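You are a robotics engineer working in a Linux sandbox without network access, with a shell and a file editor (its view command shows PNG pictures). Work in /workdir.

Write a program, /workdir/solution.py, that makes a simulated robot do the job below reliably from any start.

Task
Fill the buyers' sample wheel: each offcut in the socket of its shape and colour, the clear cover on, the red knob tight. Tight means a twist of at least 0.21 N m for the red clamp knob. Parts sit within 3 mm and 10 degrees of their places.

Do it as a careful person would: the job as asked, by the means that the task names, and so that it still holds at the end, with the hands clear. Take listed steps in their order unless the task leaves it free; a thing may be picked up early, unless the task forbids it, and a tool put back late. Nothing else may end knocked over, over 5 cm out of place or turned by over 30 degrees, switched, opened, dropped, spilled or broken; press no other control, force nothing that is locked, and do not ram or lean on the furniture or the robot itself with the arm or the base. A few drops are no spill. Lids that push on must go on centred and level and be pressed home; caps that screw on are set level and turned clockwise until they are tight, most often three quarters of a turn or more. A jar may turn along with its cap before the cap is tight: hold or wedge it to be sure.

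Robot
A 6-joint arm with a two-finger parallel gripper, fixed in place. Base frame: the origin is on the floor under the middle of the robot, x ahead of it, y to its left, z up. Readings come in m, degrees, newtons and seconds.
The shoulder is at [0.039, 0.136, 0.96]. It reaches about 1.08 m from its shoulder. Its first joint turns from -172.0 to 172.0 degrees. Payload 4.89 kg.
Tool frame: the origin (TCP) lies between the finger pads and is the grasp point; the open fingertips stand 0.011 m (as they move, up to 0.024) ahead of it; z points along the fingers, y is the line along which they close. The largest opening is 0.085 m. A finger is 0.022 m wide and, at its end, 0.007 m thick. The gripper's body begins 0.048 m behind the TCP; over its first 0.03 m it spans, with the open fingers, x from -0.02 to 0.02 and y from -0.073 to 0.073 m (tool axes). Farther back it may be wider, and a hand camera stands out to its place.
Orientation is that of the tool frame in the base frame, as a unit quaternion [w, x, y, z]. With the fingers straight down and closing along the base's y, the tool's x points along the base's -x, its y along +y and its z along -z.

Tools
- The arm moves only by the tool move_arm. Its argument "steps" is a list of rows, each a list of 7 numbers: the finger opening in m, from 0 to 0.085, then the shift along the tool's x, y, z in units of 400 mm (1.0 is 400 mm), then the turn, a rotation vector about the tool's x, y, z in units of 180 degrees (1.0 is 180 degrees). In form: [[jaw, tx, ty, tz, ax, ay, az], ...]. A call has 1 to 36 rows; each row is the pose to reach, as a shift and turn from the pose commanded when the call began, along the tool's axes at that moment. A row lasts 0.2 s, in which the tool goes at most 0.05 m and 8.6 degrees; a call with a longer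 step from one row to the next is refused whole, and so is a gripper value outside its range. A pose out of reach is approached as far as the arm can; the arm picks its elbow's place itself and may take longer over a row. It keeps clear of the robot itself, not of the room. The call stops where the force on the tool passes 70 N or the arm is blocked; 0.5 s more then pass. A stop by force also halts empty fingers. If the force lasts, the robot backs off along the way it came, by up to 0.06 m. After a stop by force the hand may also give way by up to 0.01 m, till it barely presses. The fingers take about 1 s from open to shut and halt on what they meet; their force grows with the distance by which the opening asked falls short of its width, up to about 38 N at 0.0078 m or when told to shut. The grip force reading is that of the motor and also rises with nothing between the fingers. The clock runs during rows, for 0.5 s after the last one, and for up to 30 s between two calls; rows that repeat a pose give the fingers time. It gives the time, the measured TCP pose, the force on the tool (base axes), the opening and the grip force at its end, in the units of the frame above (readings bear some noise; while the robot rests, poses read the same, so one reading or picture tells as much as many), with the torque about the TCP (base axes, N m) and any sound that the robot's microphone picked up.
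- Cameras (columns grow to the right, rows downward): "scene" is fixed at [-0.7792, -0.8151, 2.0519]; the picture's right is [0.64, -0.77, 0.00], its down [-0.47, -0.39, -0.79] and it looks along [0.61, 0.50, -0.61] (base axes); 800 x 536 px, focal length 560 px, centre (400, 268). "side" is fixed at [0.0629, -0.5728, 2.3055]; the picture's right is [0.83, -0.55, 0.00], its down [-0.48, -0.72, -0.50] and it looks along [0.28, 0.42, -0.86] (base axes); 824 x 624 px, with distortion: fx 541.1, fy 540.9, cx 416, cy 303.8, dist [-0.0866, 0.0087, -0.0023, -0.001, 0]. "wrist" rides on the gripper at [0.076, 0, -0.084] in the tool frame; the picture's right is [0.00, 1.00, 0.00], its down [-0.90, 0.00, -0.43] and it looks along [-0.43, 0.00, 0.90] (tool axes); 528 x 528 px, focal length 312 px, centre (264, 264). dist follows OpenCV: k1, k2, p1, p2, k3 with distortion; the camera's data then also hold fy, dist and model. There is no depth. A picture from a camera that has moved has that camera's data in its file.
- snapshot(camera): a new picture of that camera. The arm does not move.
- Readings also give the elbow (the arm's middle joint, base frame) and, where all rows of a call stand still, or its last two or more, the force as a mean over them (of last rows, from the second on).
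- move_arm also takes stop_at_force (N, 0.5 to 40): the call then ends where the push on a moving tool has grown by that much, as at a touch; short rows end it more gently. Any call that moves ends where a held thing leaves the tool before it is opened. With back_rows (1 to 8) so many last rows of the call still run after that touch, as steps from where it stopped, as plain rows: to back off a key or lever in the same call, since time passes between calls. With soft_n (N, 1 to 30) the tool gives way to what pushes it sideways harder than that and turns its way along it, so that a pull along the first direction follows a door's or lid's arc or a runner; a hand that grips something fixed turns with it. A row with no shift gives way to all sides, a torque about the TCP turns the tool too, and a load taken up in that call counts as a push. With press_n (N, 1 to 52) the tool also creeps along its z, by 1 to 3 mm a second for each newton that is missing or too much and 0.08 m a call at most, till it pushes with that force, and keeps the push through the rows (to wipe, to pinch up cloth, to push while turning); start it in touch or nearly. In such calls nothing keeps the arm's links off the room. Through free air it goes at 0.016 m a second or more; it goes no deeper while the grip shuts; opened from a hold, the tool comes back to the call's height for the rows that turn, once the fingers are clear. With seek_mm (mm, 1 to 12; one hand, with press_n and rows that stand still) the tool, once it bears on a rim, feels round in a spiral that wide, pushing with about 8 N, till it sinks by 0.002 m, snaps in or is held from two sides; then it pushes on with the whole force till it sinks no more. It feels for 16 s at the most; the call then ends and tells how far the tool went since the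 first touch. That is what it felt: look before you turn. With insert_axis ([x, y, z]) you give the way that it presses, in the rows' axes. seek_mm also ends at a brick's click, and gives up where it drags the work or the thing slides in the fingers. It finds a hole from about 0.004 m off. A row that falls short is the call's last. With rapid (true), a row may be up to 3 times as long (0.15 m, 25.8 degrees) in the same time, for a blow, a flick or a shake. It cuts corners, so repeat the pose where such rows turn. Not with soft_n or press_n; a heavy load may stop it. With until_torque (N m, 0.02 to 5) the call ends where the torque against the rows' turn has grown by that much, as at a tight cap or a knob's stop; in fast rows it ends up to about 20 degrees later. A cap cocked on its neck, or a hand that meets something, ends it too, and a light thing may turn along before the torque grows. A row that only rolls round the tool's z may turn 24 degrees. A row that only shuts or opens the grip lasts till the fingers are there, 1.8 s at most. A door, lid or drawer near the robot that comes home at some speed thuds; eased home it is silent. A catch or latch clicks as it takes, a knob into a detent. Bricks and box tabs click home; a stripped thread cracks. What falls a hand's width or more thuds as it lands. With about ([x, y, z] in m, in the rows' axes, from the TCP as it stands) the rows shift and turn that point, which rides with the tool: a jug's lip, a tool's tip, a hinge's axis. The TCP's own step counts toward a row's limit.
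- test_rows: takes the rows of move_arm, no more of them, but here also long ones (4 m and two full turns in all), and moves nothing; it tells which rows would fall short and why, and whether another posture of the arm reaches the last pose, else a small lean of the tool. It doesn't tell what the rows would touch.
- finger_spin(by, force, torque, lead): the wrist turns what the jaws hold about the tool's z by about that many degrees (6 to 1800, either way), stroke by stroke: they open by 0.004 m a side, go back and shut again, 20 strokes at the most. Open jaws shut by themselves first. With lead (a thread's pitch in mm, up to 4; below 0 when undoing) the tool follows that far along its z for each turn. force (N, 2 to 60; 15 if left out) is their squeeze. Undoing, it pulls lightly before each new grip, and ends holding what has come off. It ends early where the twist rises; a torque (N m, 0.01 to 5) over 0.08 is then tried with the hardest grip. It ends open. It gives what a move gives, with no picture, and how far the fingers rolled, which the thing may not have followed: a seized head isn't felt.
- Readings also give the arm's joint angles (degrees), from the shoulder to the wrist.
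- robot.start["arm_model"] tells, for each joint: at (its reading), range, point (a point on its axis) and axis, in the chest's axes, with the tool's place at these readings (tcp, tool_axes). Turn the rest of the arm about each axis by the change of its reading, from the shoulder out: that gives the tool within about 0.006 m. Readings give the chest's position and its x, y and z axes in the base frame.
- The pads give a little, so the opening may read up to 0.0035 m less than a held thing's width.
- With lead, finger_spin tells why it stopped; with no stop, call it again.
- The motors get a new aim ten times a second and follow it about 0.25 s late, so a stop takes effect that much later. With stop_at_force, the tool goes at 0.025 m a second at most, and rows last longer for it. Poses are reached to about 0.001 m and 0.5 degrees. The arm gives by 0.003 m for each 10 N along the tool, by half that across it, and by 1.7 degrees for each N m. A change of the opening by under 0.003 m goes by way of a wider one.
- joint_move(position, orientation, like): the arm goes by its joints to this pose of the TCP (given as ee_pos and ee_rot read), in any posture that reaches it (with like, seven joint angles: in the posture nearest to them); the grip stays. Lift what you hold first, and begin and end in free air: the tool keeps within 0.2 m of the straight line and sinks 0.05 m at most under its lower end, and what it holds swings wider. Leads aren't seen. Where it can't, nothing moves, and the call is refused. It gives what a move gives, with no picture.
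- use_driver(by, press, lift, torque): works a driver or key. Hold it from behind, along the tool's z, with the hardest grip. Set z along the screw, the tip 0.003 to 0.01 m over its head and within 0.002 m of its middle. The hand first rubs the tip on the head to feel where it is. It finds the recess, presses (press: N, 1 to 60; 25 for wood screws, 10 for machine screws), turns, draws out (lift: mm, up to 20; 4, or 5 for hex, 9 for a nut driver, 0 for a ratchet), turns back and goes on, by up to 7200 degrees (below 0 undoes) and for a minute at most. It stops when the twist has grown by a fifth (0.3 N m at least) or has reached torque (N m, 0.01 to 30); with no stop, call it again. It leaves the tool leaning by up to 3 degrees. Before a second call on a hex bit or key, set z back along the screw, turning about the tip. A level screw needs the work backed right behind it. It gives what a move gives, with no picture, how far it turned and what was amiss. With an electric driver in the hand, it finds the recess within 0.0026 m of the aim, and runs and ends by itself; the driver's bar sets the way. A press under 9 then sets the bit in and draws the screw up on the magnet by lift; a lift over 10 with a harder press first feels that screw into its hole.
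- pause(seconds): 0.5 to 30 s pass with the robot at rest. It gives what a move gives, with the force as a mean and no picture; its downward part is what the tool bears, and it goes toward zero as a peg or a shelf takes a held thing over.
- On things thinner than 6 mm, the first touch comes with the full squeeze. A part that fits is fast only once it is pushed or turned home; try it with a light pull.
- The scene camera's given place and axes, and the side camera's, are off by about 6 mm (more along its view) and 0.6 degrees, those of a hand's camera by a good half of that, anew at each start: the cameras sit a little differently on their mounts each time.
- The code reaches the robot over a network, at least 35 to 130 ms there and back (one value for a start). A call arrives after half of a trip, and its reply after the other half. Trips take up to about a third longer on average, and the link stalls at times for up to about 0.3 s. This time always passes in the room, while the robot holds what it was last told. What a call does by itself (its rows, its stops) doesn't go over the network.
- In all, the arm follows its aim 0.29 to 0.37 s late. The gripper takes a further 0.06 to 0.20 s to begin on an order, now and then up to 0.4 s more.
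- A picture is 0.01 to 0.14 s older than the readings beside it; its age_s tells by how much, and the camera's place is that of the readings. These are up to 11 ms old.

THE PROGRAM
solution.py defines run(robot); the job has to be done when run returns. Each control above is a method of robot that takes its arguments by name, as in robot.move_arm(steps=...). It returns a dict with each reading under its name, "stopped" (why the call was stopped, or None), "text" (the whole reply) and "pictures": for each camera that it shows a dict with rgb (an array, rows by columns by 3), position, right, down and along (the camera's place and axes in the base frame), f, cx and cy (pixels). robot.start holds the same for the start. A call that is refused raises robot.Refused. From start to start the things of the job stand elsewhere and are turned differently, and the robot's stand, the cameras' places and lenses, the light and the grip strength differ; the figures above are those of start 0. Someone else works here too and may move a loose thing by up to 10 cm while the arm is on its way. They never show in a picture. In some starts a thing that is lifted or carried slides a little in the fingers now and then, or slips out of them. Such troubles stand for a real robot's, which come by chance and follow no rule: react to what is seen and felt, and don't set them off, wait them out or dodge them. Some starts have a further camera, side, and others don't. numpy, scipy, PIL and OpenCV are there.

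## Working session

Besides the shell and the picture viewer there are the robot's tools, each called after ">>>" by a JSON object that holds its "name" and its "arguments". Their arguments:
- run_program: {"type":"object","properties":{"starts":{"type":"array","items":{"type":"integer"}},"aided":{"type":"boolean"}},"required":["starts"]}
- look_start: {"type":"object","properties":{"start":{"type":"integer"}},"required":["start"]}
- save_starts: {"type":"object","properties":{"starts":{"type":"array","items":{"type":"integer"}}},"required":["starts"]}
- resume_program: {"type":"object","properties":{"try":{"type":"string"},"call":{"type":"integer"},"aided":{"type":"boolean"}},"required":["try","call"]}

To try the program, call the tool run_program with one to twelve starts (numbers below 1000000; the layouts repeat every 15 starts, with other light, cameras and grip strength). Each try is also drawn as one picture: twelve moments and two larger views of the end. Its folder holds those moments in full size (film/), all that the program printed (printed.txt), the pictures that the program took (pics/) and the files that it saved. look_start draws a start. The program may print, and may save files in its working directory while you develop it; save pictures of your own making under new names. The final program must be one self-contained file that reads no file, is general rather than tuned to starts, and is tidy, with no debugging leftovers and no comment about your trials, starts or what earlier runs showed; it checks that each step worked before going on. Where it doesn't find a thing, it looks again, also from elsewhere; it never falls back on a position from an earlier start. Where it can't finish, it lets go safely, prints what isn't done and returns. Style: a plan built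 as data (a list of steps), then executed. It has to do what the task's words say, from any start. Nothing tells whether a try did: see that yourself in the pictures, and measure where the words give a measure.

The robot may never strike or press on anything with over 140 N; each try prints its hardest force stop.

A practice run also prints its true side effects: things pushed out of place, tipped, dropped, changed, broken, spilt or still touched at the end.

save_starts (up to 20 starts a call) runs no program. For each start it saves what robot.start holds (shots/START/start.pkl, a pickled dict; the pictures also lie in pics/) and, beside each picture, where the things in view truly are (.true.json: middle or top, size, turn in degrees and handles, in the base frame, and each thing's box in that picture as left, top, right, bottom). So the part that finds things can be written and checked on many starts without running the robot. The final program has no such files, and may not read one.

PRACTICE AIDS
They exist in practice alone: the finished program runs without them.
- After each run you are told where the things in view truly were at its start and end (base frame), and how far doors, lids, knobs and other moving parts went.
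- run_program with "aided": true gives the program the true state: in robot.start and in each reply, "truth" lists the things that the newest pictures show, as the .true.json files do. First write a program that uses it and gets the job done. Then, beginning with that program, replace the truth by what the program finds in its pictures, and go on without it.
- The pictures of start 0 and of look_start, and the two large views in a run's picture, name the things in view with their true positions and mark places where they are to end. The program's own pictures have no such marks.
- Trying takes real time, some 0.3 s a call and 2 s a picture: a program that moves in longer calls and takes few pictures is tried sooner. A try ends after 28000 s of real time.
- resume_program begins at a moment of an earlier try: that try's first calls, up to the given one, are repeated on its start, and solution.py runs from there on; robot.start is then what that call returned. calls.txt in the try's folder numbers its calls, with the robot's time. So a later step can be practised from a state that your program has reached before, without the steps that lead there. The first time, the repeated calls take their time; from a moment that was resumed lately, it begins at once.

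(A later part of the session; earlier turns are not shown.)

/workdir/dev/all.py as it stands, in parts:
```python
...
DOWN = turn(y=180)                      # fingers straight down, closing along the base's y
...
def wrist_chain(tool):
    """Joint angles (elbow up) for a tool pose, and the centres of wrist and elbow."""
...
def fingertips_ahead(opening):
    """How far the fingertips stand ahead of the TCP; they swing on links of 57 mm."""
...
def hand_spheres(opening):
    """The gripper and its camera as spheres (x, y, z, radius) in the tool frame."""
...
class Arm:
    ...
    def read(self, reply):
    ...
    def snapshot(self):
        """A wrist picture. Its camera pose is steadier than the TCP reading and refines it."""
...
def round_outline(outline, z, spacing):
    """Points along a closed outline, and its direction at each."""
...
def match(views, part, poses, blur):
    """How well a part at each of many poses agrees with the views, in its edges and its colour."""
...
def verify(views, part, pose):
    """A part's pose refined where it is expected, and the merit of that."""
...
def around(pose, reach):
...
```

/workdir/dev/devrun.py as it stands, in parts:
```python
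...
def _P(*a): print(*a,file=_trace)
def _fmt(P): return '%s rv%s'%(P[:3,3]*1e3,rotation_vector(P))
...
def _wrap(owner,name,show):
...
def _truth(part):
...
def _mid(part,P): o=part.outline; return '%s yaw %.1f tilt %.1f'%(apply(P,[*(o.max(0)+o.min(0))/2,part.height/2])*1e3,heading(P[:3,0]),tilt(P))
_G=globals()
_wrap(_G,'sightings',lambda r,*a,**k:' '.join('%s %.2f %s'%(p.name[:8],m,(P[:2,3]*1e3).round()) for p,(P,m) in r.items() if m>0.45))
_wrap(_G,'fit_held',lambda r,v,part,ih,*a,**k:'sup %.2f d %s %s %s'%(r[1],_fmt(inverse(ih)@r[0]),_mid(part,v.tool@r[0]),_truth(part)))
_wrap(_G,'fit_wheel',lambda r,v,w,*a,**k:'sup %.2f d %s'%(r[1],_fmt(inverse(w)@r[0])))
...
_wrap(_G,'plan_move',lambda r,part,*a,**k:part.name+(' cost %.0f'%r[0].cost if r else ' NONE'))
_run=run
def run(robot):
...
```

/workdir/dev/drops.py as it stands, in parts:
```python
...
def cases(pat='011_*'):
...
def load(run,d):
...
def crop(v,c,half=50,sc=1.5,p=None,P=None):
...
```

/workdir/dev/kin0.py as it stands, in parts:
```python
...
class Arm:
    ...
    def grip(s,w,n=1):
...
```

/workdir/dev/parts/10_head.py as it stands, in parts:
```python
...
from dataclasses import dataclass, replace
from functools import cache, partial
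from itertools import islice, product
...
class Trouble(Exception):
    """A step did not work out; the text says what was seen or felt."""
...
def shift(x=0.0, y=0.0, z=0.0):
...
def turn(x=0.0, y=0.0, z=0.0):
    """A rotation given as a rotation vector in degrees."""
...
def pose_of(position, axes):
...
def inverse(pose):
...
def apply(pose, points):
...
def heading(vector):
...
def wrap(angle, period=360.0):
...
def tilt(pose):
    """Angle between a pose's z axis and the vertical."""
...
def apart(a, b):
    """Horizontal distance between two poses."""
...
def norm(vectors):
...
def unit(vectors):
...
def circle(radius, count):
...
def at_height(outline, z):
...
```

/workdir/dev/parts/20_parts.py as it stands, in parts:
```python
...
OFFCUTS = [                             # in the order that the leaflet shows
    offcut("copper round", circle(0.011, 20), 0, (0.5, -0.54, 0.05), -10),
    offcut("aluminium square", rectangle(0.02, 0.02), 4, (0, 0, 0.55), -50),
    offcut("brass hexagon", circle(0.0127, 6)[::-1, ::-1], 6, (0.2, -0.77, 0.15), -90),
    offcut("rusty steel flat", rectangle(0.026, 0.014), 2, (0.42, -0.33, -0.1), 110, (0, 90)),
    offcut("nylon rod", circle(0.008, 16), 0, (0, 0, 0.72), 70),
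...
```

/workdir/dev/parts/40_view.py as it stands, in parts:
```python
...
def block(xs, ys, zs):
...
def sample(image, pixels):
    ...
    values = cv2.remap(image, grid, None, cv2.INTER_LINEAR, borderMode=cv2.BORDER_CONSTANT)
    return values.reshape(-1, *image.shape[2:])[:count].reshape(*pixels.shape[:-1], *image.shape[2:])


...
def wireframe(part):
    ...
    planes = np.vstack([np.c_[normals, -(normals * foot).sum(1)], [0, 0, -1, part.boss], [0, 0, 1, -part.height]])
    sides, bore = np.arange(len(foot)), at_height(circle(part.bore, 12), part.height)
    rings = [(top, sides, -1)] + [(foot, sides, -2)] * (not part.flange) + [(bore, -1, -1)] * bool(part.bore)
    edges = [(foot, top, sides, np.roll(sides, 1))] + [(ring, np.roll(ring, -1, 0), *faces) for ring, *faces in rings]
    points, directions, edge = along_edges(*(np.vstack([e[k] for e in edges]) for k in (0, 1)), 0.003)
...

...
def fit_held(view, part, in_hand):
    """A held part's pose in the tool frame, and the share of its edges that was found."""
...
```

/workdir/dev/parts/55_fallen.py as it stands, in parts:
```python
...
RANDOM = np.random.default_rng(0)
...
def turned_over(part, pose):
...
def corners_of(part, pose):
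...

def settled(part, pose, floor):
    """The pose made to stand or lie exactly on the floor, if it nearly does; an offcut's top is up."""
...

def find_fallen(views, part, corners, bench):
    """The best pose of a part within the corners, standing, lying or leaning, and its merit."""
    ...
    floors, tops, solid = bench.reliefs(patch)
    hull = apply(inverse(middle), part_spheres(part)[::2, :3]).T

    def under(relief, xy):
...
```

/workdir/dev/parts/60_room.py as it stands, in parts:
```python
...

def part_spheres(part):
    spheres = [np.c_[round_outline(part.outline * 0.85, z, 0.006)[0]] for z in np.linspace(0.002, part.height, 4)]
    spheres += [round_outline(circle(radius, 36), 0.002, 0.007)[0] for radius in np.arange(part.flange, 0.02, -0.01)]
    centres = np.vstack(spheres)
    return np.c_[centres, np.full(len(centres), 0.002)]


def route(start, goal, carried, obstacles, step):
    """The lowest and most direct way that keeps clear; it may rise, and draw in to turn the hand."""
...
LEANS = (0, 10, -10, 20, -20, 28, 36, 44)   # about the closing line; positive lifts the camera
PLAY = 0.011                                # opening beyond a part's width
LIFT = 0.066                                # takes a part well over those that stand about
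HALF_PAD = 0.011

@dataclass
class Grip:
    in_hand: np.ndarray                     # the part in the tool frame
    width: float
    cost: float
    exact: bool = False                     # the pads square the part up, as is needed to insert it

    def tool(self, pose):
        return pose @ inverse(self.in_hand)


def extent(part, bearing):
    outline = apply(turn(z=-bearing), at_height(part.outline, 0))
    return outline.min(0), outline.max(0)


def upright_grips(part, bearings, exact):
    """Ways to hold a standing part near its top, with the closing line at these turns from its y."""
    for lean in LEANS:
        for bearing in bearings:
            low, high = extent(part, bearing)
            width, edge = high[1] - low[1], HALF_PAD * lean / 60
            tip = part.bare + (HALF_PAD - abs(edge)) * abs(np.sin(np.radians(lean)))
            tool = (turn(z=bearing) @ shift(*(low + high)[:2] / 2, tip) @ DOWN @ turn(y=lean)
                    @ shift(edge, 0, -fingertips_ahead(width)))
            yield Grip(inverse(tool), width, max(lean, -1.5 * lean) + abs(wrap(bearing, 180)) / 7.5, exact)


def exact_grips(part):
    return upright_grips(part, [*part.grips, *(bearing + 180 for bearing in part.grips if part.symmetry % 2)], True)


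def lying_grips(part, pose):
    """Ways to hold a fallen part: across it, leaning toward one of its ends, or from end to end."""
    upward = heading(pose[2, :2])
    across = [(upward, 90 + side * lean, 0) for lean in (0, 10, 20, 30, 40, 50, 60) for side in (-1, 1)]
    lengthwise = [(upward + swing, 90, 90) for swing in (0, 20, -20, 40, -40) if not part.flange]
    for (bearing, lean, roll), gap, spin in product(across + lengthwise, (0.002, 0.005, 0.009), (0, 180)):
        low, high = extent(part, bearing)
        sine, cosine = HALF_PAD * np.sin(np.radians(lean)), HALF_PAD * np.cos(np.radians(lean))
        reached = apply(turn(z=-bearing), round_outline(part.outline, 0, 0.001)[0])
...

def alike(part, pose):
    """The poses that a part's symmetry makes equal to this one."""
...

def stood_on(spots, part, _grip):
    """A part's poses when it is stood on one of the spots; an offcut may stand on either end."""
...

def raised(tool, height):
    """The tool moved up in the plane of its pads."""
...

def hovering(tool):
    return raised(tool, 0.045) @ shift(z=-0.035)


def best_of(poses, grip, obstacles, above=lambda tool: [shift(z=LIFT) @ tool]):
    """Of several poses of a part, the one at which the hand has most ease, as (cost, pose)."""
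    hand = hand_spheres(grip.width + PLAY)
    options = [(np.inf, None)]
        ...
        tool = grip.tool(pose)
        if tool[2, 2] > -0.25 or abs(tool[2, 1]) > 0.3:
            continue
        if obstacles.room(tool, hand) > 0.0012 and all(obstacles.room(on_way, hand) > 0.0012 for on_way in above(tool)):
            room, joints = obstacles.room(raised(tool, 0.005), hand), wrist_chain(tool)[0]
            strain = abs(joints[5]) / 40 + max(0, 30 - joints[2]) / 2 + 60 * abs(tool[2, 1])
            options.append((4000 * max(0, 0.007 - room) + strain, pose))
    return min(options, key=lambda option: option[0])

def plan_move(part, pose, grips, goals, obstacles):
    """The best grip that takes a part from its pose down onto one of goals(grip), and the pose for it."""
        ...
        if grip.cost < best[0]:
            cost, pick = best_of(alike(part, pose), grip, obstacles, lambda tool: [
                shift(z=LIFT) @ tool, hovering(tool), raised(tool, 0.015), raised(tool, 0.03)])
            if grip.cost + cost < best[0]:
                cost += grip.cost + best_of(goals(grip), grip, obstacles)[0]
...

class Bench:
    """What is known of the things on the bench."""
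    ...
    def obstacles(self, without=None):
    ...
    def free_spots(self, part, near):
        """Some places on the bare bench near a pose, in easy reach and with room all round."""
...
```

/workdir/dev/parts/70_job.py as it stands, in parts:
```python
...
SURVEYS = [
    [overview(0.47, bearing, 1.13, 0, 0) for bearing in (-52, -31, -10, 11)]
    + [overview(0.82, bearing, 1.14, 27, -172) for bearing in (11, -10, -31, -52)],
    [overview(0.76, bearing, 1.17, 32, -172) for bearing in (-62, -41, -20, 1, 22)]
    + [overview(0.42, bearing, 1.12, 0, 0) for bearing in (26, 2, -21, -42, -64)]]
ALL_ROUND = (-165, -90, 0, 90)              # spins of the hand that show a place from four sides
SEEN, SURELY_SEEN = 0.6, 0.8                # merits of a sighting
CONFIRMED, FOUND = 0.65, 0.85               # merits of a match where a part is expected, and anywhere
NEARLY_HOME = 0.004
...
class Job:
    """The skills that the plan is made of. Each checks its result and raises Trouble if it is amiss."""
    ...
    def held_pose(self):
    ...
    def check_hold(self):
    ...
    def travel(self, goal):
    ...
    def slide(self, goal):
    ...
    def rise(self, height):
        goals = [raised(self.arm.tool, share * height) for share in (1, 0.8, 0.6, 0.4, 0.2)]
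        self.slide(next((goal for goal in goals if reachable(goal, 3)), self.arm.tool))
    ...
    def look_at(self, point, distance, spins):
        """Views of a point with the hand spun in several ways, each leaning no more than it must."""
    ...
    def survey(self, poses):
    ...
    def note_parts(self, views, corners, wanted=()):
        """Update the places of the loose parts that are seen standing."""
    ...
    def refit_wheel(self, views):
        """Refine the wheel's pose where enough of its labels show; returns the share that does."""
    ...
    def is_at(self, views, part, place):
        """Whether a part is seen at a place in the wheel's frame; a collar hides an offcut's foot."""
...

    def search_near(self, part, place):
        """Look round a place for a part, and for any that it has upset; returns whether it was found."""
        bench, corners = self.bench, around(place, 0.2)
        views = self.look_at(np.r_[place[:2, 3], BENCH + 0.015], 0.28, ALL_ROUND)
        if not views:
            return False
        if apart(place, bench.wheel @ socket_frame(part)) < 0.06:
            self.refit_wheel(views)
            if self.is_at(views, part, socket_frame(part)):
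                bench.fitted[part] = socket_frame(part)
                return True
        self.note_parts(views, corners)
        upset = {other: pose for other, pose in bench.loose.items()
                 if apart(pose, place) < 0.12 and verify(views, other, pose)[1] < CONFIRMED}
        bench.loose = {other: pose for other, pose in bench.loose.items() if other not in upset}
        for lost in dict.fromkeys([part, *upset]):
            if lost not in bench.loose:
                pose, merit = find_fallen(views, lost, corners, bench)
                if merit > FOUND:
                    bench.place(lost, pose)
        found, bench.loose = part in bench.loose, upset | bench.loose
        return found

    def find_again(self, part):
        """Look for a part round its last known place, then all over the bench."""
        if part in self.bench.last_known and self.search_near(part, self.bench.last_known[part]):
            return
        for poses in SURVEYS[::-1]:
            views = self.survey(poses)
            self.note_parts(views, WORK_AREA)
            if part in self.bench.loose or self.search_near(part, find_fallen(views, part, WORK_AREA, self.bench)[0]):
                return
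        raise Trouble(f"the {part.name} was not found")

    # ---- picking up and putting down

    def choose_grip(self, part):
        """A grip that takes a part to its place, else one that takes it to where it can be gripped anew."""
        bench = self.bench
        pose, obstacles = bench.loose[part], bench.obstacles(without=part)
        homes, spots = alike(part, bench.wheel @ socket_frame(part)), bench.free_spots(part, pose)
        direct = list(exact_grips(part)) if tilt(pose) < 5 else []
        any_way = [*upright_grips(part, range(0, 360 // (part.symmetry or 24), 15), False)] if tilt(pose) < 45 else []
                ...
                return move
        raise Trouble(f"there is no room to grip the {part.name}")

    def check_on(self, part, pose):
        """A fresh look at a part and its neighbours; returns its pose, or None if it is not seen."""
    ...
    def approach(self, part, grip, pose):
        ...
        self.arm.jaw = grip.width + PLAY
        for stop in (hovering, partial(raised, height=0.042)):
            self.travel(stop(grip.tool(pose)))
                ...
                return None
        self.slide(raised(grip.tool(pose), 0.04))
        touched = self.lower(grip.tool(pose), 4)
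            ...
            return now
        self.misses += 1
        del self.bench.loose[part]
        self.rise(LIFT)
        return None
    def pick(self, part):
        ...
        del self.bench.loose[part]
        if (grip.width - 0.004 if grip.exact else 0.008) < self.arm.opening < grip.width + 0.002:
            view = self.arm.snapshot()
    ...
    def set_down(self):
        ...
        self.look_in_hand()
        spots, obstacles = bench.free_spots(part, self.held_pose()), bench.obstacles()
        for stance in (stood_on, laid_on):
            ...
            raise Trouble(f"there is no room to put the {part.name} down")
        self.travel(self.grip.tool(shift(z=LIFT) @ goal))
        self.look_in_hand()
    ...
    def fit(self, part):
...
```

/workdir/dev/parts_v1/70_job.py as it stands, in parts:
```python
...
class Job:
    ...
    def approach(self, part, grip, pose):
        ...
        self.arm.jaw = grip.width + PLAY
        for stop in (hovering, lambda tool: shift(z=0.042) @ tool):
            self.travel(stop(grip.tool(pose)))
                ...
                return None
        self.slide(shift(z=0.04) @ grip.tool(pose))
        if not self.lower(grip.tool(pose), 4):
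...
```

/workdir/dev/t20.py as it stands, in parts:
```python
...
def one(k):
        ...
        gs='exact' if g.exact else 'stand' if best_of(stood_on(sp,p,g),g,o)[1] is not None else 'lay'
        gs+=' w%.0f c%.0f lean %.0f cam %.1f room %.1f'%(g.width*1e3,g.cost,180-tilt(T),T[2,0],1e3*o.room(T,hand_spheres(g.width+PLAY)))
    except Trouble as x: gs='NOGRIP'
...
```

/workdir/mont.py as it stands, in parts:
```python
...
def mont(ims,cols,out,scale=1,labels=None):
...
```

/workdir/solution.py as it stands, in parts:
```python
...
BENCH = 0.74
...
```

```bash
cd /workdir/dev; export OMP_NUM_THREADS=1 OPENBLAS_NUM_THREADS=1
sed -i 's/\[:count\].reshape(\*pixels.shape\[:-1\], \*image.shape\[2:\])/[:count].reshape(pixels.shape[:-1] + image.shape[2:])/' parts/40_view.py
time python t20.py
```

```text
0 iron m 0.97 false 0.61 e 1.6 tilt 90/90 t 4 0.3 NOGRIP
1 zinc m 1.07 false 0.61 e 5.0 tilt 0/0 t 4 0.1 exact w23 c0 lean 0 cam -0.0 room 1.7
2 steel m 1.22 false 0.42 e 1.1 tilt 90/90 t 4 0.3 stand w14 c44 lean 20 cam -0.3 room 2.6
3 brass m 1.22 false 0.64 e 1.4 tilt 90/90 t 4 0.7 lay w40 c38 lean 40 cam 0.6 room 2.9
4 knob m 1.24 false 0.73 e 1.0 tilt 176/19 t 5 1.0 lay w32 c37 lean 44 cam -0.7 room 5.0
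5 lead m 1.33 false 1.13 e 0.8 tilt 90/90 t 4 0.4 lay w40 c38 lean 40 cam 0.6 room 1.6
6 coppe m 1.12 false 0.70 e 0.6 tilt 90/90 t 6 1.6 lay w40 c24 lean 5 cam -0.1 room 1.5
7 zinc m 1.24 false 0.70 e 6.8 tilt 68/65 t 4 0.5 stand w26 c44 lean 42 cam -0.7 room 8.8
8 iron m 1.27 false 0.96 e 2.2 tilt 90/90 t 4 0.5 stand w25 c31 lean 20 cam -0.3 room 2.7
9 steel m 1.29 false 0.95 e 1.5 tilt 90/90 t 4 0.5 stand w26 c32 lean 30 cam -0.5 room 2.9
10 brass m 1.17 false 0.65 e 1.9 tilt 90/90 t 3 1.3 lay w40 c38 lean 40 cam 0.6 room 3.0
11 knob m 1.31 false 0.94 e 5.2 tilt 175/0 t 6 1.6 lay w32 c34 lean 45 cam 0.7 room 3.5
12 brass m 1.19 false 0.77 e 1.7 tilt 90/90 t 5 0.4 stand w25 c31 lean 20 cam -0.3 room 2.7
13 iron m 1.07 false 0.75 e 2.8 tilt 90/90 t 4 0.7 lay w40 c24 lean 0 cam 0.0 room 2.9
14 steel m 1.34 false 0.62 e 0.7 tilt 0/0 t 4 0.1 exact w14 c0 lean 0 cam -0.0 room 16.7
15 coppe m 1.15 false 0.98 e 2.5 tilt 90/90 t 5 0.5 stand w22 c30 lean 20 cam -0.3 room 2.7
16 nylon m 1.15 false 1.04 e 1.5 tilt 90/90 t 4 0.7 stand w16 c48 lean 25 cam -0.3 room 4.6
17 lead m 1.42 false 1.14 e 0.8 tilt 90/90 t 4 0.3 stand w28 c30 lean 20 cam -0.3 room 2.8
18 alumi m 1.30 false 0.73 e 0.6 tilt 0/0 t 4 0.1 exact w20 c0 lean 0 cam -0.0 room 5.0
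19 knob m 1.29 false 1.11 e 3.7 tilt 0/0 t 5 0.2 exact w32 c0 lean 0 cam 0.0 room 3.6
20 brass m 1.10 false 0.73 e 0.9 tilt 89/90 t 4 0.3 stand w25 c31 lean 21 cam -0.4 room 1.8
21 alumi m 1.18 false 0.76 e 1.2 tilt 90/90 t 3 0.7 lay w40 c38 lean 20 cam 0.3 room 1.5
22 bakel m 1.16 false 0.95 e 0.6 tilt 90/90 t 5 0.1 NOGRIP
23 zinc m 1.23 false 0.96 e 2.5 tilt 77/77 t 3 0.6 stand w26 c37 lean 33 cam -0.5 room 2.6
24 steel m 1.26 false 0.79 e 0.7 tilt 90/90 t 3 0.5 lay w40 c24 lean 0 cam 0.0 room 3.1
25 knob m 1.16 false 0.87 e 5.4 tilt 177/0 t 5 1.8 lay w32 c35 lean 50 cam -0.8 room 4.9
26 iron m 1.13 false 0.93 e 2.3 tilt 0/180 t 4 0.1 exact w24 c15 lean 10 cam -0.2 room 4.8
27 bakel m 1.21 false 0.83 e 1.2 tilt 71/113 t 6 0.4 stand w28 c29 lean 39 cam -0.6 room 2.1
28 steel m 1.15 false 0.31 e 0.7 tilt 0/0 t 4 0.1 exact w14 c0 lean 0 cam -0.0 room 16.7
29 knob m 1.35 false 0.56 e 4.4 tilt 176/0 t 6 1.4 lay w32 c51 lean 44 cam 0.7 room 4.7
30 steel m 1.25 false 0.85 e 0.7 tilt 90/90 t 4 0.9 stand w26 c38 lean 30 cam -0.5 room 2.9
31 brass m 1.21 false 0.60 e 0.6 tilt 90/90 t 4 0.5 stand w25 c31 lean 20 cam -0.3 room 2.7
32 bakel m 1.31 false 0.66 e 0.4 tilt 0/0 t 5 0.1 exact w17 c0 lean 0 cam -0.0 room 9.5
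33 knob m 1.23 false 0.86 e 4.1 tilt 173/0 t 6 1.3 lay w32 c34 lean 44 cam 0.7 room 1.4
34 iron m 1.29 false 0.61 e 1.3 tilt 90/90 t 4 0.6 lay w40 c24 lean 0 cam -0.0 room 2.9
35 brass m 1.08 false 0.55 e 0.4 tilt 90/90 t 4 0.6 lay w40 c38 lean 0 cam -0.0 room 3.4
36 steel m 1.30 false 1.30 e 0.6 tilt 0/0 t 4 0.1 exact w14 c0 lean 0 cam -0.0 room 16.8
37 knob m 1.14 false 0.68 e 1.4 tilt 159/149 t 5 0.6 NOGRIP
38 zinc m 0.96 false 0.72 e 8.8 tilt 5/180 t 4 0.4 stand w23 c0 lean 5 cam -0.1 room 9.2
39 brass m 1.16 false 0.63 e 2.0 tilt 90/90 t 4 0.5 stand w25 c31 lean 20 cam -0.3 room 2.7
40 steel m 1.31 false 0.91 e 0.6 tilt 90/90 t 4 0.2 stand w26 c29 lean 20 cam -0.3 room 3.1
41 nylon m 1.16 false 1.00 e 0.9 tilt 90/90 t 5 0.7 stand w16 c47 lean 25 cam -0.3 room 1.7
42 lead m 1.31 false 0.81 e 1.3 tilt 89/90 t 5 0.7 stand w28 c39 lean 21 cam -0.4 room 2.6
43 knob m 1.23 false 0.70 e 5.5 tilt 171/0 t 5 2.4 lay w32 c37 lean 49 cam -0.8 room 3.2
real	4m6.452s
user	6m53.388s
sys	0m4.012s
```

```bash
cd /workdir/dev; export OMP_NUM_THREADS=1 OPENBLAS_NUM_THREADS=1; python - <<'E'
from t20 import *
ims=[]
for k in (37,4):
    run,d=cases()[k]; p,b,V=load(run,d); c=d['truth']['centre']; print(d['truth'])
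    ims+=[crop(v,c,32,5) for v in V]
mont(ims,4,'/workdir/v/a.png')
E
```

```text
{'name': 'red clamp knob', 'centre': [0.727, -0.706, 0.756], 'size': [0.032, 0.032, 0.018], 'yaw': 32.0, 'tilt': 149, 'foot_top_z': [0.737, 0.775]}
{'name': 'red clamp knob', 'centre': [0.723, -0.595, 0.757], 'size': [0.032, 0.032, 0.018], 'yaw': 106.0, 'tilt': 19, 'foot_top_z': [0.742, 0.772]}
```

View /workdir/v/a.png

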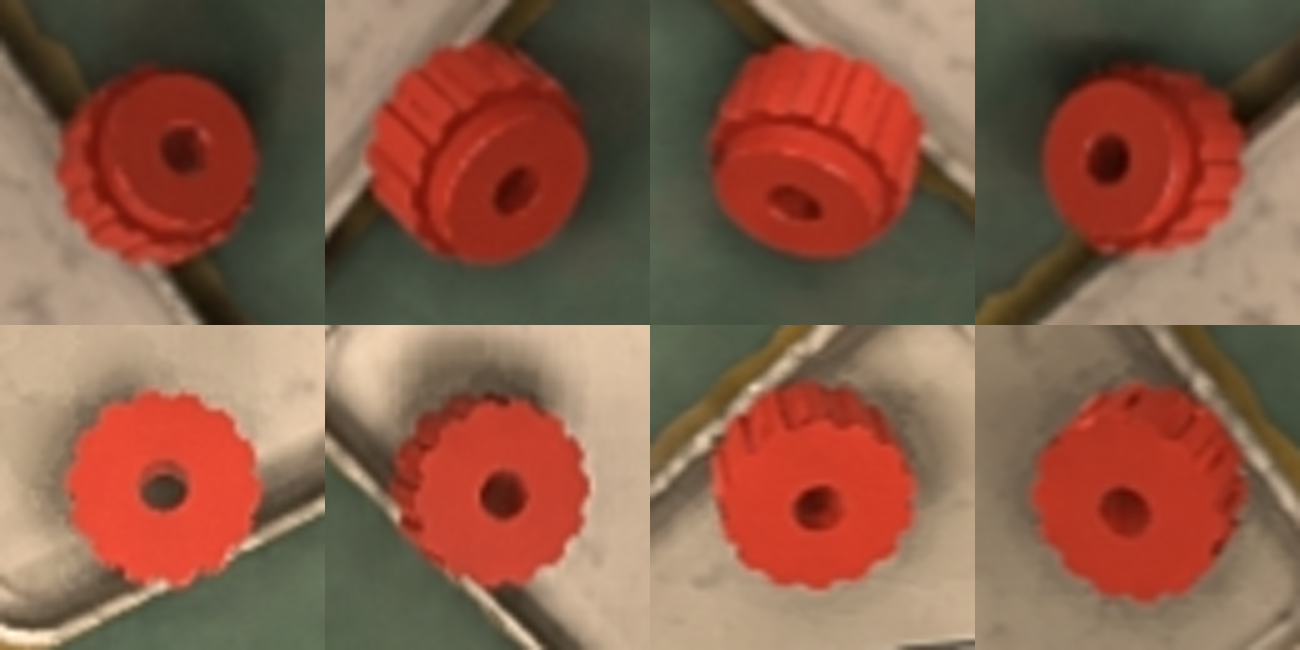

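```bash
cd /workdir && python - <<'E'
p='/workdir/dev/parts/40_view.py'; s=open(p).read()
old=s[s.index("    sides, bore = np.arange"):s.index("    edges = [(foot, top")]
new='''    sides, bore, below, above = np.arange(len(foot)), circle(part.bore, 12), -2, -1
    rings = [(top, sides, above)]
    if not part.flange:
        rings.append((foot, sides, below))
    if part.bore:
        rings.append((at_height(bore, part.height), above, above))
    if part.boss:
        rings += [(at_height(outline, 0), below, below) for outline in (bore, 0.8 * part.outline)]
'''
s=s.replace(old,new); open(p,'w').write(s)

p='/workdir/dev/parts/55_fallen.py'; s=open(p).read()
s=s.replace("""    hull = apply(inverse(middle), part_spheres(part)[::2, :3]).T
""","""    hull = apply(inverse(middle), np.vstack([part_spheres(part)[::2, :3], block([0], [0], [0.003, middle[2, 3]]),
                                             [0, 0, part.height - 0.003]])).T if False else None
""").replace("""    hull = apply(inverse(middle), np.vstack([part_spheres(part)[::2, :3], block([0], [0], [0.003, middle[2, 3]]),
                                             [0, 0, part.height - 0.003]])).T if False else None
""","""    hull = apply(inverse(middle), part_spheres(part)[::2, :3]).T
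""")
old=s[s.index("def settled("):s.index("def find_fallen(")]
new='''def squared(part, pose, direction):
    """The pose turned about the part's middle till its axis is along or across a direction, and by how much."""
    off = wrap(np.degrees(np.arccos(np.clip(pose[:3, 2] @ direction, -1, 1))), 90)
    middle = shift(*apply(pose, [0, 0, part.height / 2]))
    return middle @ turn(*unit(np.cross(pose[:3, 2], direction)) * off) @ inverse(middle) @ pose, abs(off)


def settled(part, pose, floor):
    """The pose made to stand or lie exactly on the floor, if it nearly does; an offcut's top is up."""
    if part in OFFCUTS and tilt(pose) > 90:
        pose = turned_over(part, pose)
    level, off = squared(part, pose, [0, 0, 1])
    gap = corners_of(part, level)[:, 2].min() - floor
    return shift(z=-gap) @ level if off < 7 and abs(gap) < 0.003 else pose


'''
s=s.replace(old,new); open(p,'w').write(s)

p='/workdir/dev/parts/60_room.py'; s=open(p).read()
old=s[s.index("def part_spheres(part):"):s.index("def route(")]
new='''def part_spheres(part):
    centres = [round_outline(part.outline * share, z, 0.006)[0]
               for z in np.linspace(0.002, part.height - 0.002, 4) for share in (0.85, 0.1)]
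    centres += [round_outline(circle(radius, 36), 0.002, 0.007)[0] for radius in np.arange(part.flange, 0.02, -0.01)]
    return np.pad(np.vstack(centres), ((0, 0), (0, 1)), constant_values=0.002)


'''
new=new.replace("""    centres = [round_outline(part.outline * share, z, 0.006)[0]
               for z in np.linspace(0.002, part.height - 0.002, 4) for share in (0.85, 0.1)]
""","""    levels = np.linspace(0.002, part.height - 0.002, 4)
    centres = [block([0], [0], np.repeat(levels, 2)), *(round_outline(part.outline * 0.85, z, 0.006)[0] for z in levels)]
""")
s=s.replace(old,new)
old=s[s.index("@dataclass\nclass Grip"):s.index("def alike(")]
new='''@dataclass
class Grip:
    in_hand: np.ndarray                     # the part in the tool frame
    width: float
    opening: float                          # of the fingers as they come down round the part
    cost: float
    exact: bool                             # the pads square the part up, as is needed to insert it

    def tool(self, pose):
        return pose @ inverse(self.in_hand)


def exact_grips(part):
    """The ways to hold a standing part near its top; its symmetry adds none."""
    for lean, bearing, flip in product(LEANS, part.grips, (0, 180)[:1 + part.symmetry % 2]):
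        outline = apply(turn(z=-bearing - flip), at_height(part.outline, 0))
        low, high = outline.min(0), outline.max(0)
        width, edge = high[1] - low[1], HALF_PAD * lean / 60
        tip = part.bare + (HALF_PAD - abs(edge)) * abs(np.sin(np.radians(lean)))
        tool = (turn(z=bearing + flip) @ shift(*(low + high)[:2] / 2, tip) @ DOWN @ turn(y=lean)
                @ shift(edge, 0, -fingertips_ahead(width)))
        yield Grip(inverse(tool), width, width + PLAY, max(lean, -1.5 * lean) + bearing / 7.5, True)


def makeshift_grips(part, pose, count=4000):
    """Random grips with a level closing line that hold a part well enough to move it, however it lies."""
    rings = [round_outline(part.outline, z, 0.002)[0] for z in np.linspace(part.boss, part.height, 14)]
    middle = apply(pose, [*(part.outline.min(0) + part.outline.max(0)) / 2, part.height / 2])
    surface = apply(pose, np.vstack(rings)) - middle
    bottom, top = surface[:, 2].min(), surface[:, 2].max()
    for _ in range(count):
        yaw = heading(pose[:3, 2]) + 90 * RANDOM.integers(4) if abs(pose[2, 2]) < 0.8 else RANDOM.uniform(0, 360)
        skew, lean, aside = RANDOM.normal(0, [12 * RANDOM.integers(2), 30, 0.005])
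        gap = 0.002 + (top - bottom - 0.007) * RANDOM.random() ** 2 * (RANDOM.random() < 0.7)
        tip = bottom + gap + HALF_PAD * abs(np.sin(np.radians(lean)))
        pads = turn(z=yaw) @ shift(aside - tip * np.tan(np.radians(lean)) * -1, 0, tip) @ DOWN @ turn(y=lean)
        local = apply(inverse(pads), surface)
        pinched = local[(np.abs(local[:, 0]) < HALF_PAD - 0.001) & (local[:, 2] < -0.0015)]
        if abs(lean) > 60 or len(pinched) < 10:
            continue
        low, high = pinched[:, 1].min(), pinched[:, 1].max()
        unreached = np.ptp(local[:, 1]) - (high - low)
        patches = [pinched[np.abs(pinched[:, 1] - side) < 0.001][:, [0, 2]] for side in (low, high)]
        stagger = norm(np.maximum(0, np.maximum(patches[0].min(0) - patches[1].max(0),
                                                patches[1].min(0) - patches[0].max(0))))
        if unreached > 0.0055 or stagger > 0.4 * (high - low):
            continue
        play = RANDOM.choice([0.006, PLAY])
        tool = turn(z=skew) @ pads @ shift(0, (low + high) / 2, -fingertips_ahead(high - low))
        swept = np.abs(apply(inverse(tool), surface)[:, 1]).max()
        cost = (abs(skew) + 4000 * unreached + 1500 * (abs(aside) + stagger) + 3000 * (PLAY - play)
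                + 0.2 / max(top - bottom - gap, 0.004) + 30 * gap / (top - bottom))
        yield Grip(inverse(shift(*middle) @ tool) @ pose, high - low, 2 * swept + play, cost, False)


'''
new=new.replace("aside - tip * np.tan(np.radians(lean)) * -1","aside + tip * np.tan(np.radians(lean))")
s=s.replace(old,new)
s=s.replace("hand = hand_spheres(grip.width + PLAY)","hand = hand_spheres(grip.opening)")
s=s.replace("""        if tool[2, 2] > -0.25 or abs(tool[2, 1]) > 0.3:
            continue
        if obstacles.room(tool, hand) > 0.0012 and all(obstacles.room(on_way, hand) > 0.0012 for on_way in above(tool)):
            room, joints = obstacles.room(raised(tool, 0.005), hand), wrist_chain(tool)[0]
            strain = abs(joints[5]) / 40 + max(0, 30 - joints[2]) / 2 + 60 * abs(tool[2, 1])
""","""        if tool[2, 2] < -0.3 and all(obstacles.room(on_way, hand) > 0.0012 for on_way in (tool, *above(tool))):
            room, joints = obstacles.room(shift(z=0.005) @ tool, hand), wrist_chain(tool)[0]
            strain = abs(joints[5]) / 40 + max(0, 30 - joints[2]) / 2 + 30 * (1 + tool[2, 2]) ** 2
""")
old=s[s.index("def raised("):s.index("def best_of(")]
s=s.replace(old,'''def hovering(tool):
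    return shift(z=0.045) @ tool @ shift(z=-0.035)


''')
s=s.replace("""            cost, pick = best_of(alike(part, pose), grip, obstacles, lambda tool: [
                shift(z=LIFT) @ tool, hovering(tool), raised(tool, 0.015), raised(tool, 0.03)])
""","""            cost, pick = best_of(alike(part, pose) if grip.exact else [pose], grip, obstacles,
                                 lambda tool: [*(shift(z=z) @ tool for z in (LIFT, 0.015, 0.03)), hovering(tool)])
""")
open(p,'w').write(s)

p='/workdir/dev/parts/70_job.py'; s=open(p).read()
s=s.replace("goals = [raised(self.arm.tool, share * height) for","goals = [shift(z=share * height) @ self.arm.tool for")
s=s.replace("for stop in (hovering, partial(raised, height=0.042)):","for stop in (hovering, lambda tool: shift(z=0.042) @ tool):")
s=s.replace("self.slide(raised(grip.tool(pose), 0.04))","self.slide(shift(z=0.04) @ grip.tool(pose))")
s=s.replace("grip.width + PLAY","grip.opening")
old=s[s.index("        direct = list(exact_grips"):s.index("        raise Trouble(f\"there is no room to grip")]
new='''        for grips, goals in ((exact_grips(part) if tilt(pose) < 5 else [], lambda grip: homes),
                             (makeshift_grips(part, pose), partial(stood_on, spots, part)),
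                             (makeshift_grips(part, pose, 12000), partial(laid_on, spots, part))):
            grips = [replace(grip, cost=grip.cost + 20 * self.misses * RANDOM.random()) for grip in grips]
            if move := plan_move(part, pose, grips, goals, obstacles):
                return move
'''
s=s.replace(old,new)
old=s[s.index("        if (grip.width - 0.004 if grip.exact"):s.index("        else:\n            self.misses += 1\n            self.arm.set_jaw")]
new='''        if (grip.width - 0.004 if grip.exact else 0.008) < self.arm.opening < grip.width + 0.003:
            view = self.arm.snapshot()
            x, _, z = (inverse(self.arm.tool) @ pose)[:3, 3] - grip.in_hand[:3, 3]
            in_hand, _ = squared(part, shift(x, 0, z) @ grip.in_hand, [0, 1, 0])
            self.held, self.grip, self.misses = part, replace(grip, in_hand=fit_held(view, part, in_hand)[0]), 0
'''
s=s.replace(old,new)
open(p,'w').write(s)
E
cd dev; export OMP_NUM_THREADS=1 OPENBLAS_NUM_THREADS=1
sed -i "s/hand_spheres(g.width+PLAY)/hand_spheres(g.opening)/; s/gs+=' w%.0f c%.0f/gs+=' w%.0f o%.0f c%.0f/; s/(g.width\*1e3,g.cost/(g.width*1e3,g.opening*1e3,g.cost/" t20.py
time python t20.py
```

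```text
0 iron m 0.97 false 0.63 e 1.6 tilt 90/90 t 4 4.5 stand w22 o36 c49 lean 36 cam 0.6 room 2.2
1 zinc m 1.09 false 0.67 e 5.0 tilt 0/0 t 4 0.1 exact w23 o34 c15 lean 10 cam -0.2 room 3.9
2 steel m 1.22 false 0.49 e 1.1 tilt 90/90 t 4 3.3 stand w14 o25 c18 lean 38 cam 0.6 room 4.8
3 brass m 1.22 false 0.65 e 1.4 tilt 90/90 t 4 11.6 stand w20 o36 c62 lean 41 cam -0.7 room 1.8
4 knob m 1.22 false 0.62 e 0.8 tilt 8/19 t 6 1.6 stand w33 o44 c17 lean 1 cam -0.0 room 2.8
5 lead m 1.33 false 1.12 e 0.8 tilt 90/90 t 4 11.2 lay w40 o51 c19 lean 42 cam 0.7 room 3.5
6 coppe m 1.12 false 0.58 e 0.6 tilt 90/90 t 5 8.6 stand w21 o36 c66 lean 29 cam -0.5 room 2.2
7 zinc m 1.23 false 0.75 e 6.8 tilt 68/65 t 4 3.6 stand w25 o36 c16 lean 34 cam 0.6 room 3.6
8 iron m 1.27 false 0.97 e 2.2 tilt 90/90 t 4 6.9 stand w24 o35 c13 lean 31 cam -0.5 room 2.8
9 steel m 1.31 false 0.95 e 1.4 tilt 90/90 t 4 2.7 stand w26 o37 c21 lean 43 cam 0.7 room 2.9
10 brass m 1.17 false 0.70 e 1.9 tilt 90/90 t 4 13.4 stand w21 o36 c51 lean 31 cam -0.5 room 1.5
11 knob m 1.27 false 0.74 e 0.4 tilt 0/0 t 5 0.2 exact w32 o43 c0 lean 0 cam -0.0 room 3.6
12 brass m 1.18 false 0.75 e 1.7 tilt 90/90 t 4 5.4 stand w24 o35 c13 lean 44 cam -0.7 room 2.7
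13 iron m 1.06 false 0.71 e 2.1 tilt 90/90 t 4 5.9 stand w24 o35 c21 lean 51 cam -0.8 room 2.9
14 steel m 1.34 false 0.61 e 0.7 tilt 0/0 t 4 0.1 exact w14 o25 c0 lean 0 cam -0.0 room 16.7
15 coppe m 1.18 false 0.90 e 2.5 tilt 90/90 t 6 7.4 stand w22 o33 c14 lean 42 cam -0.7 room 2.9
16 nylon m 1.16 false 1.03 e 1.5 tilt 90/90 t 5 3.2 stand w16 o27 c22 lean 45 cam 0.7 room 2.6
17 lead m 1.42 false 1.12 e 0.9 tilt 90/90 t 5 10.1 stand w27 o38 c19 lean 48 cam 0.7 room 2.8
18 alumi m 1.30 false 0.79 e 0.6 tilt 0/0 t 4 0.1 exact w20 o31 c0 lean 0 cam 0.0 room 5.0
19 knob m 1.28 false 0.92 e 3.7 tilt 0/0 t 6 0.2 exact w32 o43 c0 lean 0 cam 0.0 room 3.6
20 brass m 1.11 false 0.73 e 1.0 tilt 87/90 t 4 5.1 stand w24 o47 c38 lean 48 cam -0.7 room 5.5
21 alumi m 1.18 false 0.78 e 1.2 tilt 90/90 t 4 12.7 stand w20 o31 c53 lean 30 cam -0.5 room 2.1
22 bakel m 1.15 false 0.76 e 0.8 tilt 90/90 t 6 12.1 lay w40 o51 c24 lean 38 cam -0.6 room 3.4
23 zinc m 1.23 false 0.83 e 8.3 tilt 77/77 t 4 5.5 stand w24 o37 c23 lean 26 cam 0.4 room 1.8
24 steel m 1.25 false 0.48 e 0.7 tilt 90/90 t 4 8.8 stand w14 o25 c33 lean 46 cam -0.7 room 2.4
25 knob m 1.19 false 0.72 e 0.7 tilt 0/0 t 6 0.1 exact w32 o43 c0 lean 0 cam -0.0 room 3.6
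26 iron m 1.13 false 0.61 e 1.6 tilt 0/180 t 4 0.1 exact w24 o35 c15 lean 10 cam -0.2 room 4.8
27 bakel m 1.21 false 0.76 e 1.2 tilt 72/113 t 6 4.7 stand w27 o38 c16 lean 43 cam -0.7 room 5.2
28 steel m 1.15 false 0.62 e 0.7 tilt 0/0 t 4 0.1 exact w14 o25 c0 lean 0 cam -0.0 room 16.7
29 knob m 1.31 false 0.69 e 0.5 tilt 0/0 t 6 0.2 exact w32 o43 c36 lean 36 cam 0.6 room 2.9
30 steel m 1.25 false 0.85 e 0.7 tilt 90/90 t 4 2.1 stand w26 o37 c21 lean 49 cam 0.8 room 2.9
31 brass m 1.22 false 0.62 e 0.5 tilt 90/90 t 4 6.6 stand w24 o35 c13 lean 42 cam -0.7 room 2.7
32 bakel m 1.31 false 0.60 e 0.4 tilt 0/0 t 5 0.1 exact w17 o28 c0 lean 0 cam -0.0 room 9.5
33 knob m 1.27 false 0.75 e 0.3 tilt 0/0 t 6 0.1 exact w32 o43 c0 lean 0 cam 0.0 room 3.6
34 iron m 1.29 false 0.60 e 0.7 tilt 90/90 t 4 12.6 stand w23 o35 c43 lean 45 cam 0.7 room 1.3
35 brass m 1.09 false 0.55 e 0.3 tilt 90/90 t 4 15.4 lay w40 o51 c17 lean 1 cam -0.0 room 1.4
36 steel m 1.31 false 0.68 e 0.6 tilt 0/0 t 4 0.1 exact w14 o25 c0 lean 0 cam -0.0 room 16.8
37 knob m 1.11 false 0.73 e 1.6 tilt 151/149 t 6 10.4 lay w34 o46 c26 lean 36 cam -0.6 room 2.2
38 zinc m 0.98 false 0.74 e 6.5 tilt 0/180 t 4 0.1 exact w23 o34 c0 lean 0 cam -0.0 room 5.9
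39 brass m 1.16 false 0.62 e 1.9 tilt 90/90 t 5 7.3 stand w24 o35 c13 lean 47 cam -0.7 room 2.8
40 steel m 1.31 false 0.94 e 0.7 tilt 90/90 t 4 4.2 stand w26 o37 c23 lean 30 cam -0.5 room 3.2
41 nylon m 1.17 false 1.00 e 0.8 tilt 90/90 t 5 11.6 lay w40 o51 c19 lean 38 cam -0.6 room 3.6
42 lead m 1.30 false 0.96 e 1.4 tilt 90/90 t 4 4.6 stand w26 o39 c29 lean 40 cam 0.6 room 2.1
43 knob m 1.26 false 0.82 e 0.4 tilt 0/0 t 6 0.2 exact w32 o43 c0 lean 0 cam 0.0 room 3.6
real	6m20.597s
user	10m24.739s
sys	0m4.674s
```

```bash
cd /workdir/dev; export OMP_NUM_THREADS=1 OPENBLAS_NUM_THREADS=1; cat > t24.py <<'E'
from t20 import *
def one(k):
    run,d=cases()[k]; p,b,V=load(run,d)
    P,m=find_fallen(V,p,around(d['last'],0.2),b); b.loose[p]=P
    P2,m2=find_fallen(V,p,around(d['last'],0.2),b); print(k,m2,mid(p,P2),tilt(P2),norm(mid(p,P2)-mid(p,P)))
    return [crop(v,mid(p,P2),45,2,p,P2) for v in V]
R=mp.Pool(2).map(one,[5,17,16,41,8,9,40,42])
mont(sum(R,[]),8,'/workdir/v/a.png')
E
python t24.py
```

```text
5 1.1287660056303144 [ 0.78 -0.5   0.77] 89.17323247063086 0.013519838218771
41 1.0142832360301393 [ 0.78 -0.28  0.76] 88.29065205673413 0.11422572842465982
8 0.9677985013392624 [ 0.78 -0.28  0.76] 65.41875788835492 0.02728428955007883
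40 0.9309770859787573 [ 0.95 -0.23  0.76] 88.39666609613846 0.0113377486774668
```

View /workdir/v/a.png

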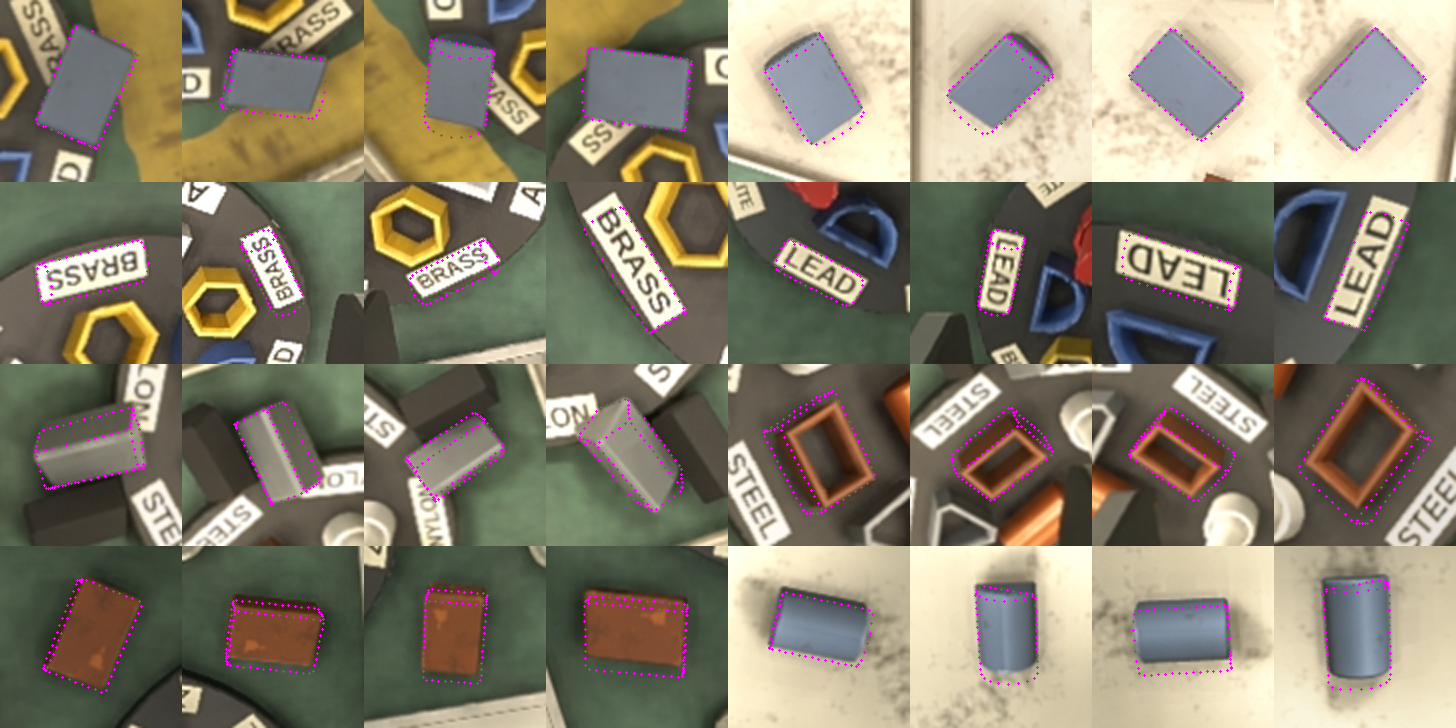

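```bash
cd /workdir && python - <<'E'
p='/workdir/dev/parts/60_room.py'; s=open(p).read()
old=s[s.index("def plan_move("):s.index("class Bench:")]
new='''def plan_move(part, pose, grips, goal_cost, obstacles):
    """The best grip on a part, counting in goal_cost(grip) for putting it down, and the pose to grip at."""
    best = np.inf, None
    for grip in sorted(grips, key=lambda grip: grip.cost):
        if grip.cost < best[0]:
            cost, pick = best_of(alike(part, pose) if grip.exact else [pose], grip, obstacles,
                                 lambda tool: [*(shift(z=z) @ tool for z in (LIFT, 0.015, 0.03)), hovering(tool)])
            if grip.cost + cost < best[0]:
                best = min(best, (grip.cost + cost + goal_cost(grip), (grip, pick)), key=lambda option: option[0])
    return best[1]


'''
s=s.replace(old,new)
old=s[s.index("def stood_on("):s.index("def hovering(")]
s=s.replace(old,"")
s=s.replace("def plan_move(",'''def best_rest(part, grip, spots, obstacles):
    """How best to put a held part down on one of the spots, standing or else lying, as (cost, pose)."""
    places = [shift(*spot, BENCH) @ turn(z=yaw) for spot in spots for yaw in range(0, 360, 15)]
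    ways_up = [np.eye(4), turned_over(part, np.eye(4))][:1 + (part in OFFCUTS)]
    standing = best_of([place @ way for place in places for way in ways_up], grip, obstacles)
    if standing[1] is not None or part.flange:
        return standing
    lying = turn(y=-90) @ turn(z=-heading(-grip.in_hand[2, :2])) @ shift(z=-part.height / 2)
    lying = shift(z=-corners_of(part, lying)[:, 2].min()) @ lying
    cost, pose = best_of([place @ lying for place in places], grip, obstacles)
    return cost + 30, pose


def plan_move(''')
s=s.replace("def makeshift_grips(part, pose, count=4000):","def makeshift_grips(part, pose, count):")
open(p,'w').write(s)

p='/workdir/dev/parts/70_job.py'; s=open(p).read()
old=s[s.index("    def search_near("):s.index("    def check_on(")]
new='''    def search_near(self, part, place):
        """Look round a place for a part, and for any that it has upset; returns its best pose and merit."""
        bench, corners = self.bench, around(place, 0.2)
        views = self.look_at(np.r_[place[:2, 3], BENCH + 0.015], 0.28, ALL_ROUND)
        if not views:
            return place, 0
        if apart(place, bench.wheel @ socket_frame(part)) < 0.06:
            self.refit_wheel(views)
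            if self.is_at(views, part, socket_frame(part)):
                bench.fitted[part] = socket_frame(part)
                return place, np.inf
        self.note_parts(views, corners)
        fits = [verify(views, part, bench.loose.pop(part))] if part in bench.loose else []
        for other, pose in list(bench.loose.items()):
            if apart(pose, place) < 0.12 and verify(views, other, pose)[1] < CONFIRMED:
                del bench.loose[other]
                now, merit = find_fallen(views, other, corners, bench)
                bench.place(other, now if merit > FOUND else pose)
        return max([*fits, find_fallen(views, part, corners, bench)], key=lambda fit: fit[1])

    def likely_places(self, part):
        """A part's last known place, then the likeliest one in each of the surveys."""
        if part in self.bench.last_known:
            yield self.bench.last_known[part]
        for poses in SURVEYS[::-1]:
            views = self.survey(poses)
            self.note_parts(views, WORK_AREA)
            sighted = self.bench.loose.pop(part, None)
            yield find_fallen(views, part, WORK_AREA, self.bench)[0] if sighted is None else sighted

    def find_again(self, part):
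        pose, merit = None, FOUND
        for place in self.likely_places(part):
            pose, merit = max((pose, merit), self.search_near(part, place), key=lambda fit: fit[1])
            if merit > CLEARLY_FOUND:
                break
        if pose is None:
            raise Trouble(f"the {part.name} was not found")
        if part not in self.bench.fitted:
            self.bench.place(part, pose)

    # ---- picking up and putting down

    def choose_grip(self, part):
        """A grip that takes a part to its place, else one that takes it to where it can be gripped anew."""
        bench = self.bench
        pose, obstacles = bench.loose[part], bench.obstacles(without=part)
        homes, spots = alike(part, bench.wheel @ socket_frame(part)), bench.free_spots(part, pose)
        for grips, goal_cost in (
                (exact_grips(part) if tilt(pose) < 1 else [], lambda grip: best_of(homes, grip, obstacles)[0]),
                *((makeshift_grips(part, pose, count), lambda grip: best_rest(part, grip, spots, obstacles)[0])
                  for count in (5000, 30000))):
            grips = [replace(grip, cost=grip.cost + 20 * self.misses * RANDOM.random()) for grip in grips]
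            if move := plan_move(part, pose, grips, goal_cost, obstacles):
                return move
        raise Trouble(f"there is no room to grip the {part.name}")

'''
s=s.replace(old,new)
s=s.replace("CONFIRMED, FOUND = 0.65, 0.85               # merits of a match where a part is expected, and anywhere",
"CONFIRMED = 0.65                            # merit of a match where a part is expected\nFOUND, CLEARLY_FOUND = 0.85, 1.05           # merits of a match that comes out of a search")
old=s[s.index("        spots, obstacles = bench.free_spots(part, self.held_pose())"):s.index("        self.travel(self.grip.tool(shift(z=LIFT) @ goal))")]
s=s.replace(old,'''        _, goal = best_rest(part, self.grip, bench.free_spots(part, self.held_pose()), bench.obstacles())
        if goal is None:
            raise Trouble(f"there is no room to put the {part.name} down")
''')
open(p,'w').write(s)
p='/workdir/dev/parts/10_head.py'; s=open(p).read()
s=s.replace("from functools import cache, partial","from functools import cache"); open(p,'w').write(s)

p='/workdir/dev/devrun.py'; s=open(p).read()
old=s[s.index("_wrap(_G,'fit_held'"):s.index("_run=run")]
new='''_wrap(_G,'find_held',lambda r,v,part,ih,*a,**k:'d %s m %.2f %s %s'%(_fmt(shift(*-ih[:3,3])@r@inverse(pose_of([0,0,0],ih[:3,:3]))),match([v],part,(v.tool@r)[None],0.6)[0],_mid(part,v.tool@r),_truth(part)))
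_wrap(_G,'fit_wheel',lambda r,v,w,*a,**k:'sup %.2f d %s'%(r[1],_fmt(inverse(w)@r[0])))
_wrap(_G,'fit_mount',lambda r,*a,**k:'sup %.2f mount %s wheel %s'%(r[2],_fmt(r[0]),_fmt(r[1])))
_wrap(_G,'verify',lambda r,v,part,P:'%s m %.2f d %s %s %s'%(part.name[:8],r[1],(r[0]-P)[:3,3]*1e3,_mid(part,r[0]),_truth(part)))
_wrap(_G,'find_fallen',lambda r,v,part,*a:'%s m %.2f %s %s'%(part.name[:8],r[1],_mid(part,r[0]),_truth(part)))
_wrap(_G,'plan_move',lambda r,part,*a,**k:part.name+(' cost %.0f exact %d w %.1f o %.1f lean %.0f'%(r[0].cost,r[0].exact,r[0].width*1e3,r[0].opening*1e3,180-tilt(r[0].tool(r[1]))) if r else ' NONE'))
_mo=merit_of
def merit_of(v,part,fit):
    r=_mo(v,part,fit); _G['_last']=r; return r
_wrap(Job,'is_at',lambda r,j,v,part,place:'%s %s m %.2f d %s %s'%(part.name[:8],r,_last[1],(inverse(j.bench.wheel@place)@_last[0])[:3,3]*1e3,_truth(part)))
_wrap(Job,'set_down',lambda r,j:'done')
'''
s=s.replace(old,new); open(p,'w').write(s)
E
cat > dev/exp_inject.py <<'E'

_rng=None; _todo={}
_go=Job.go
def _go2(s,poses):
    global _rng
    if _rng is None:
        _rng=np.random.default_rng(int(_robot.start['pictures']['wrist']['f']*1000))
        for p in PARTS:
            if _rng.random()<_PROB.get(p.name.split()[0],_PROB['*']): _todo[p]=_rng.uniform(0.15,1.0)
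    if s.held in _todo and len(poses)>4 and apart(poses[0],poses[-1])>0.04:
        m=max(1,int(np.ceil(len(poses)*min(1,_todo.pop(s.held)*1.1))))
        _go(s,poses[:m]); _P('INJECT',s.held.name)
        s.arm.jaw=OPEN*0.7; s.arm.follow([shift(*_rng.normal(0,0.006,2))@s.arm.tool]*2); s.arm.jaw=0.0; s.arm.follow([s.arm.tool]*4)
        s.check_hold()
    _go(s,poses)
Job.go=_go2
E
dev/build.sh && cat dev/exp_inject.py >> solution.py && echo "_PROB={'*':0.5}" >> solution.py
```

```text
1641 solution.py
```

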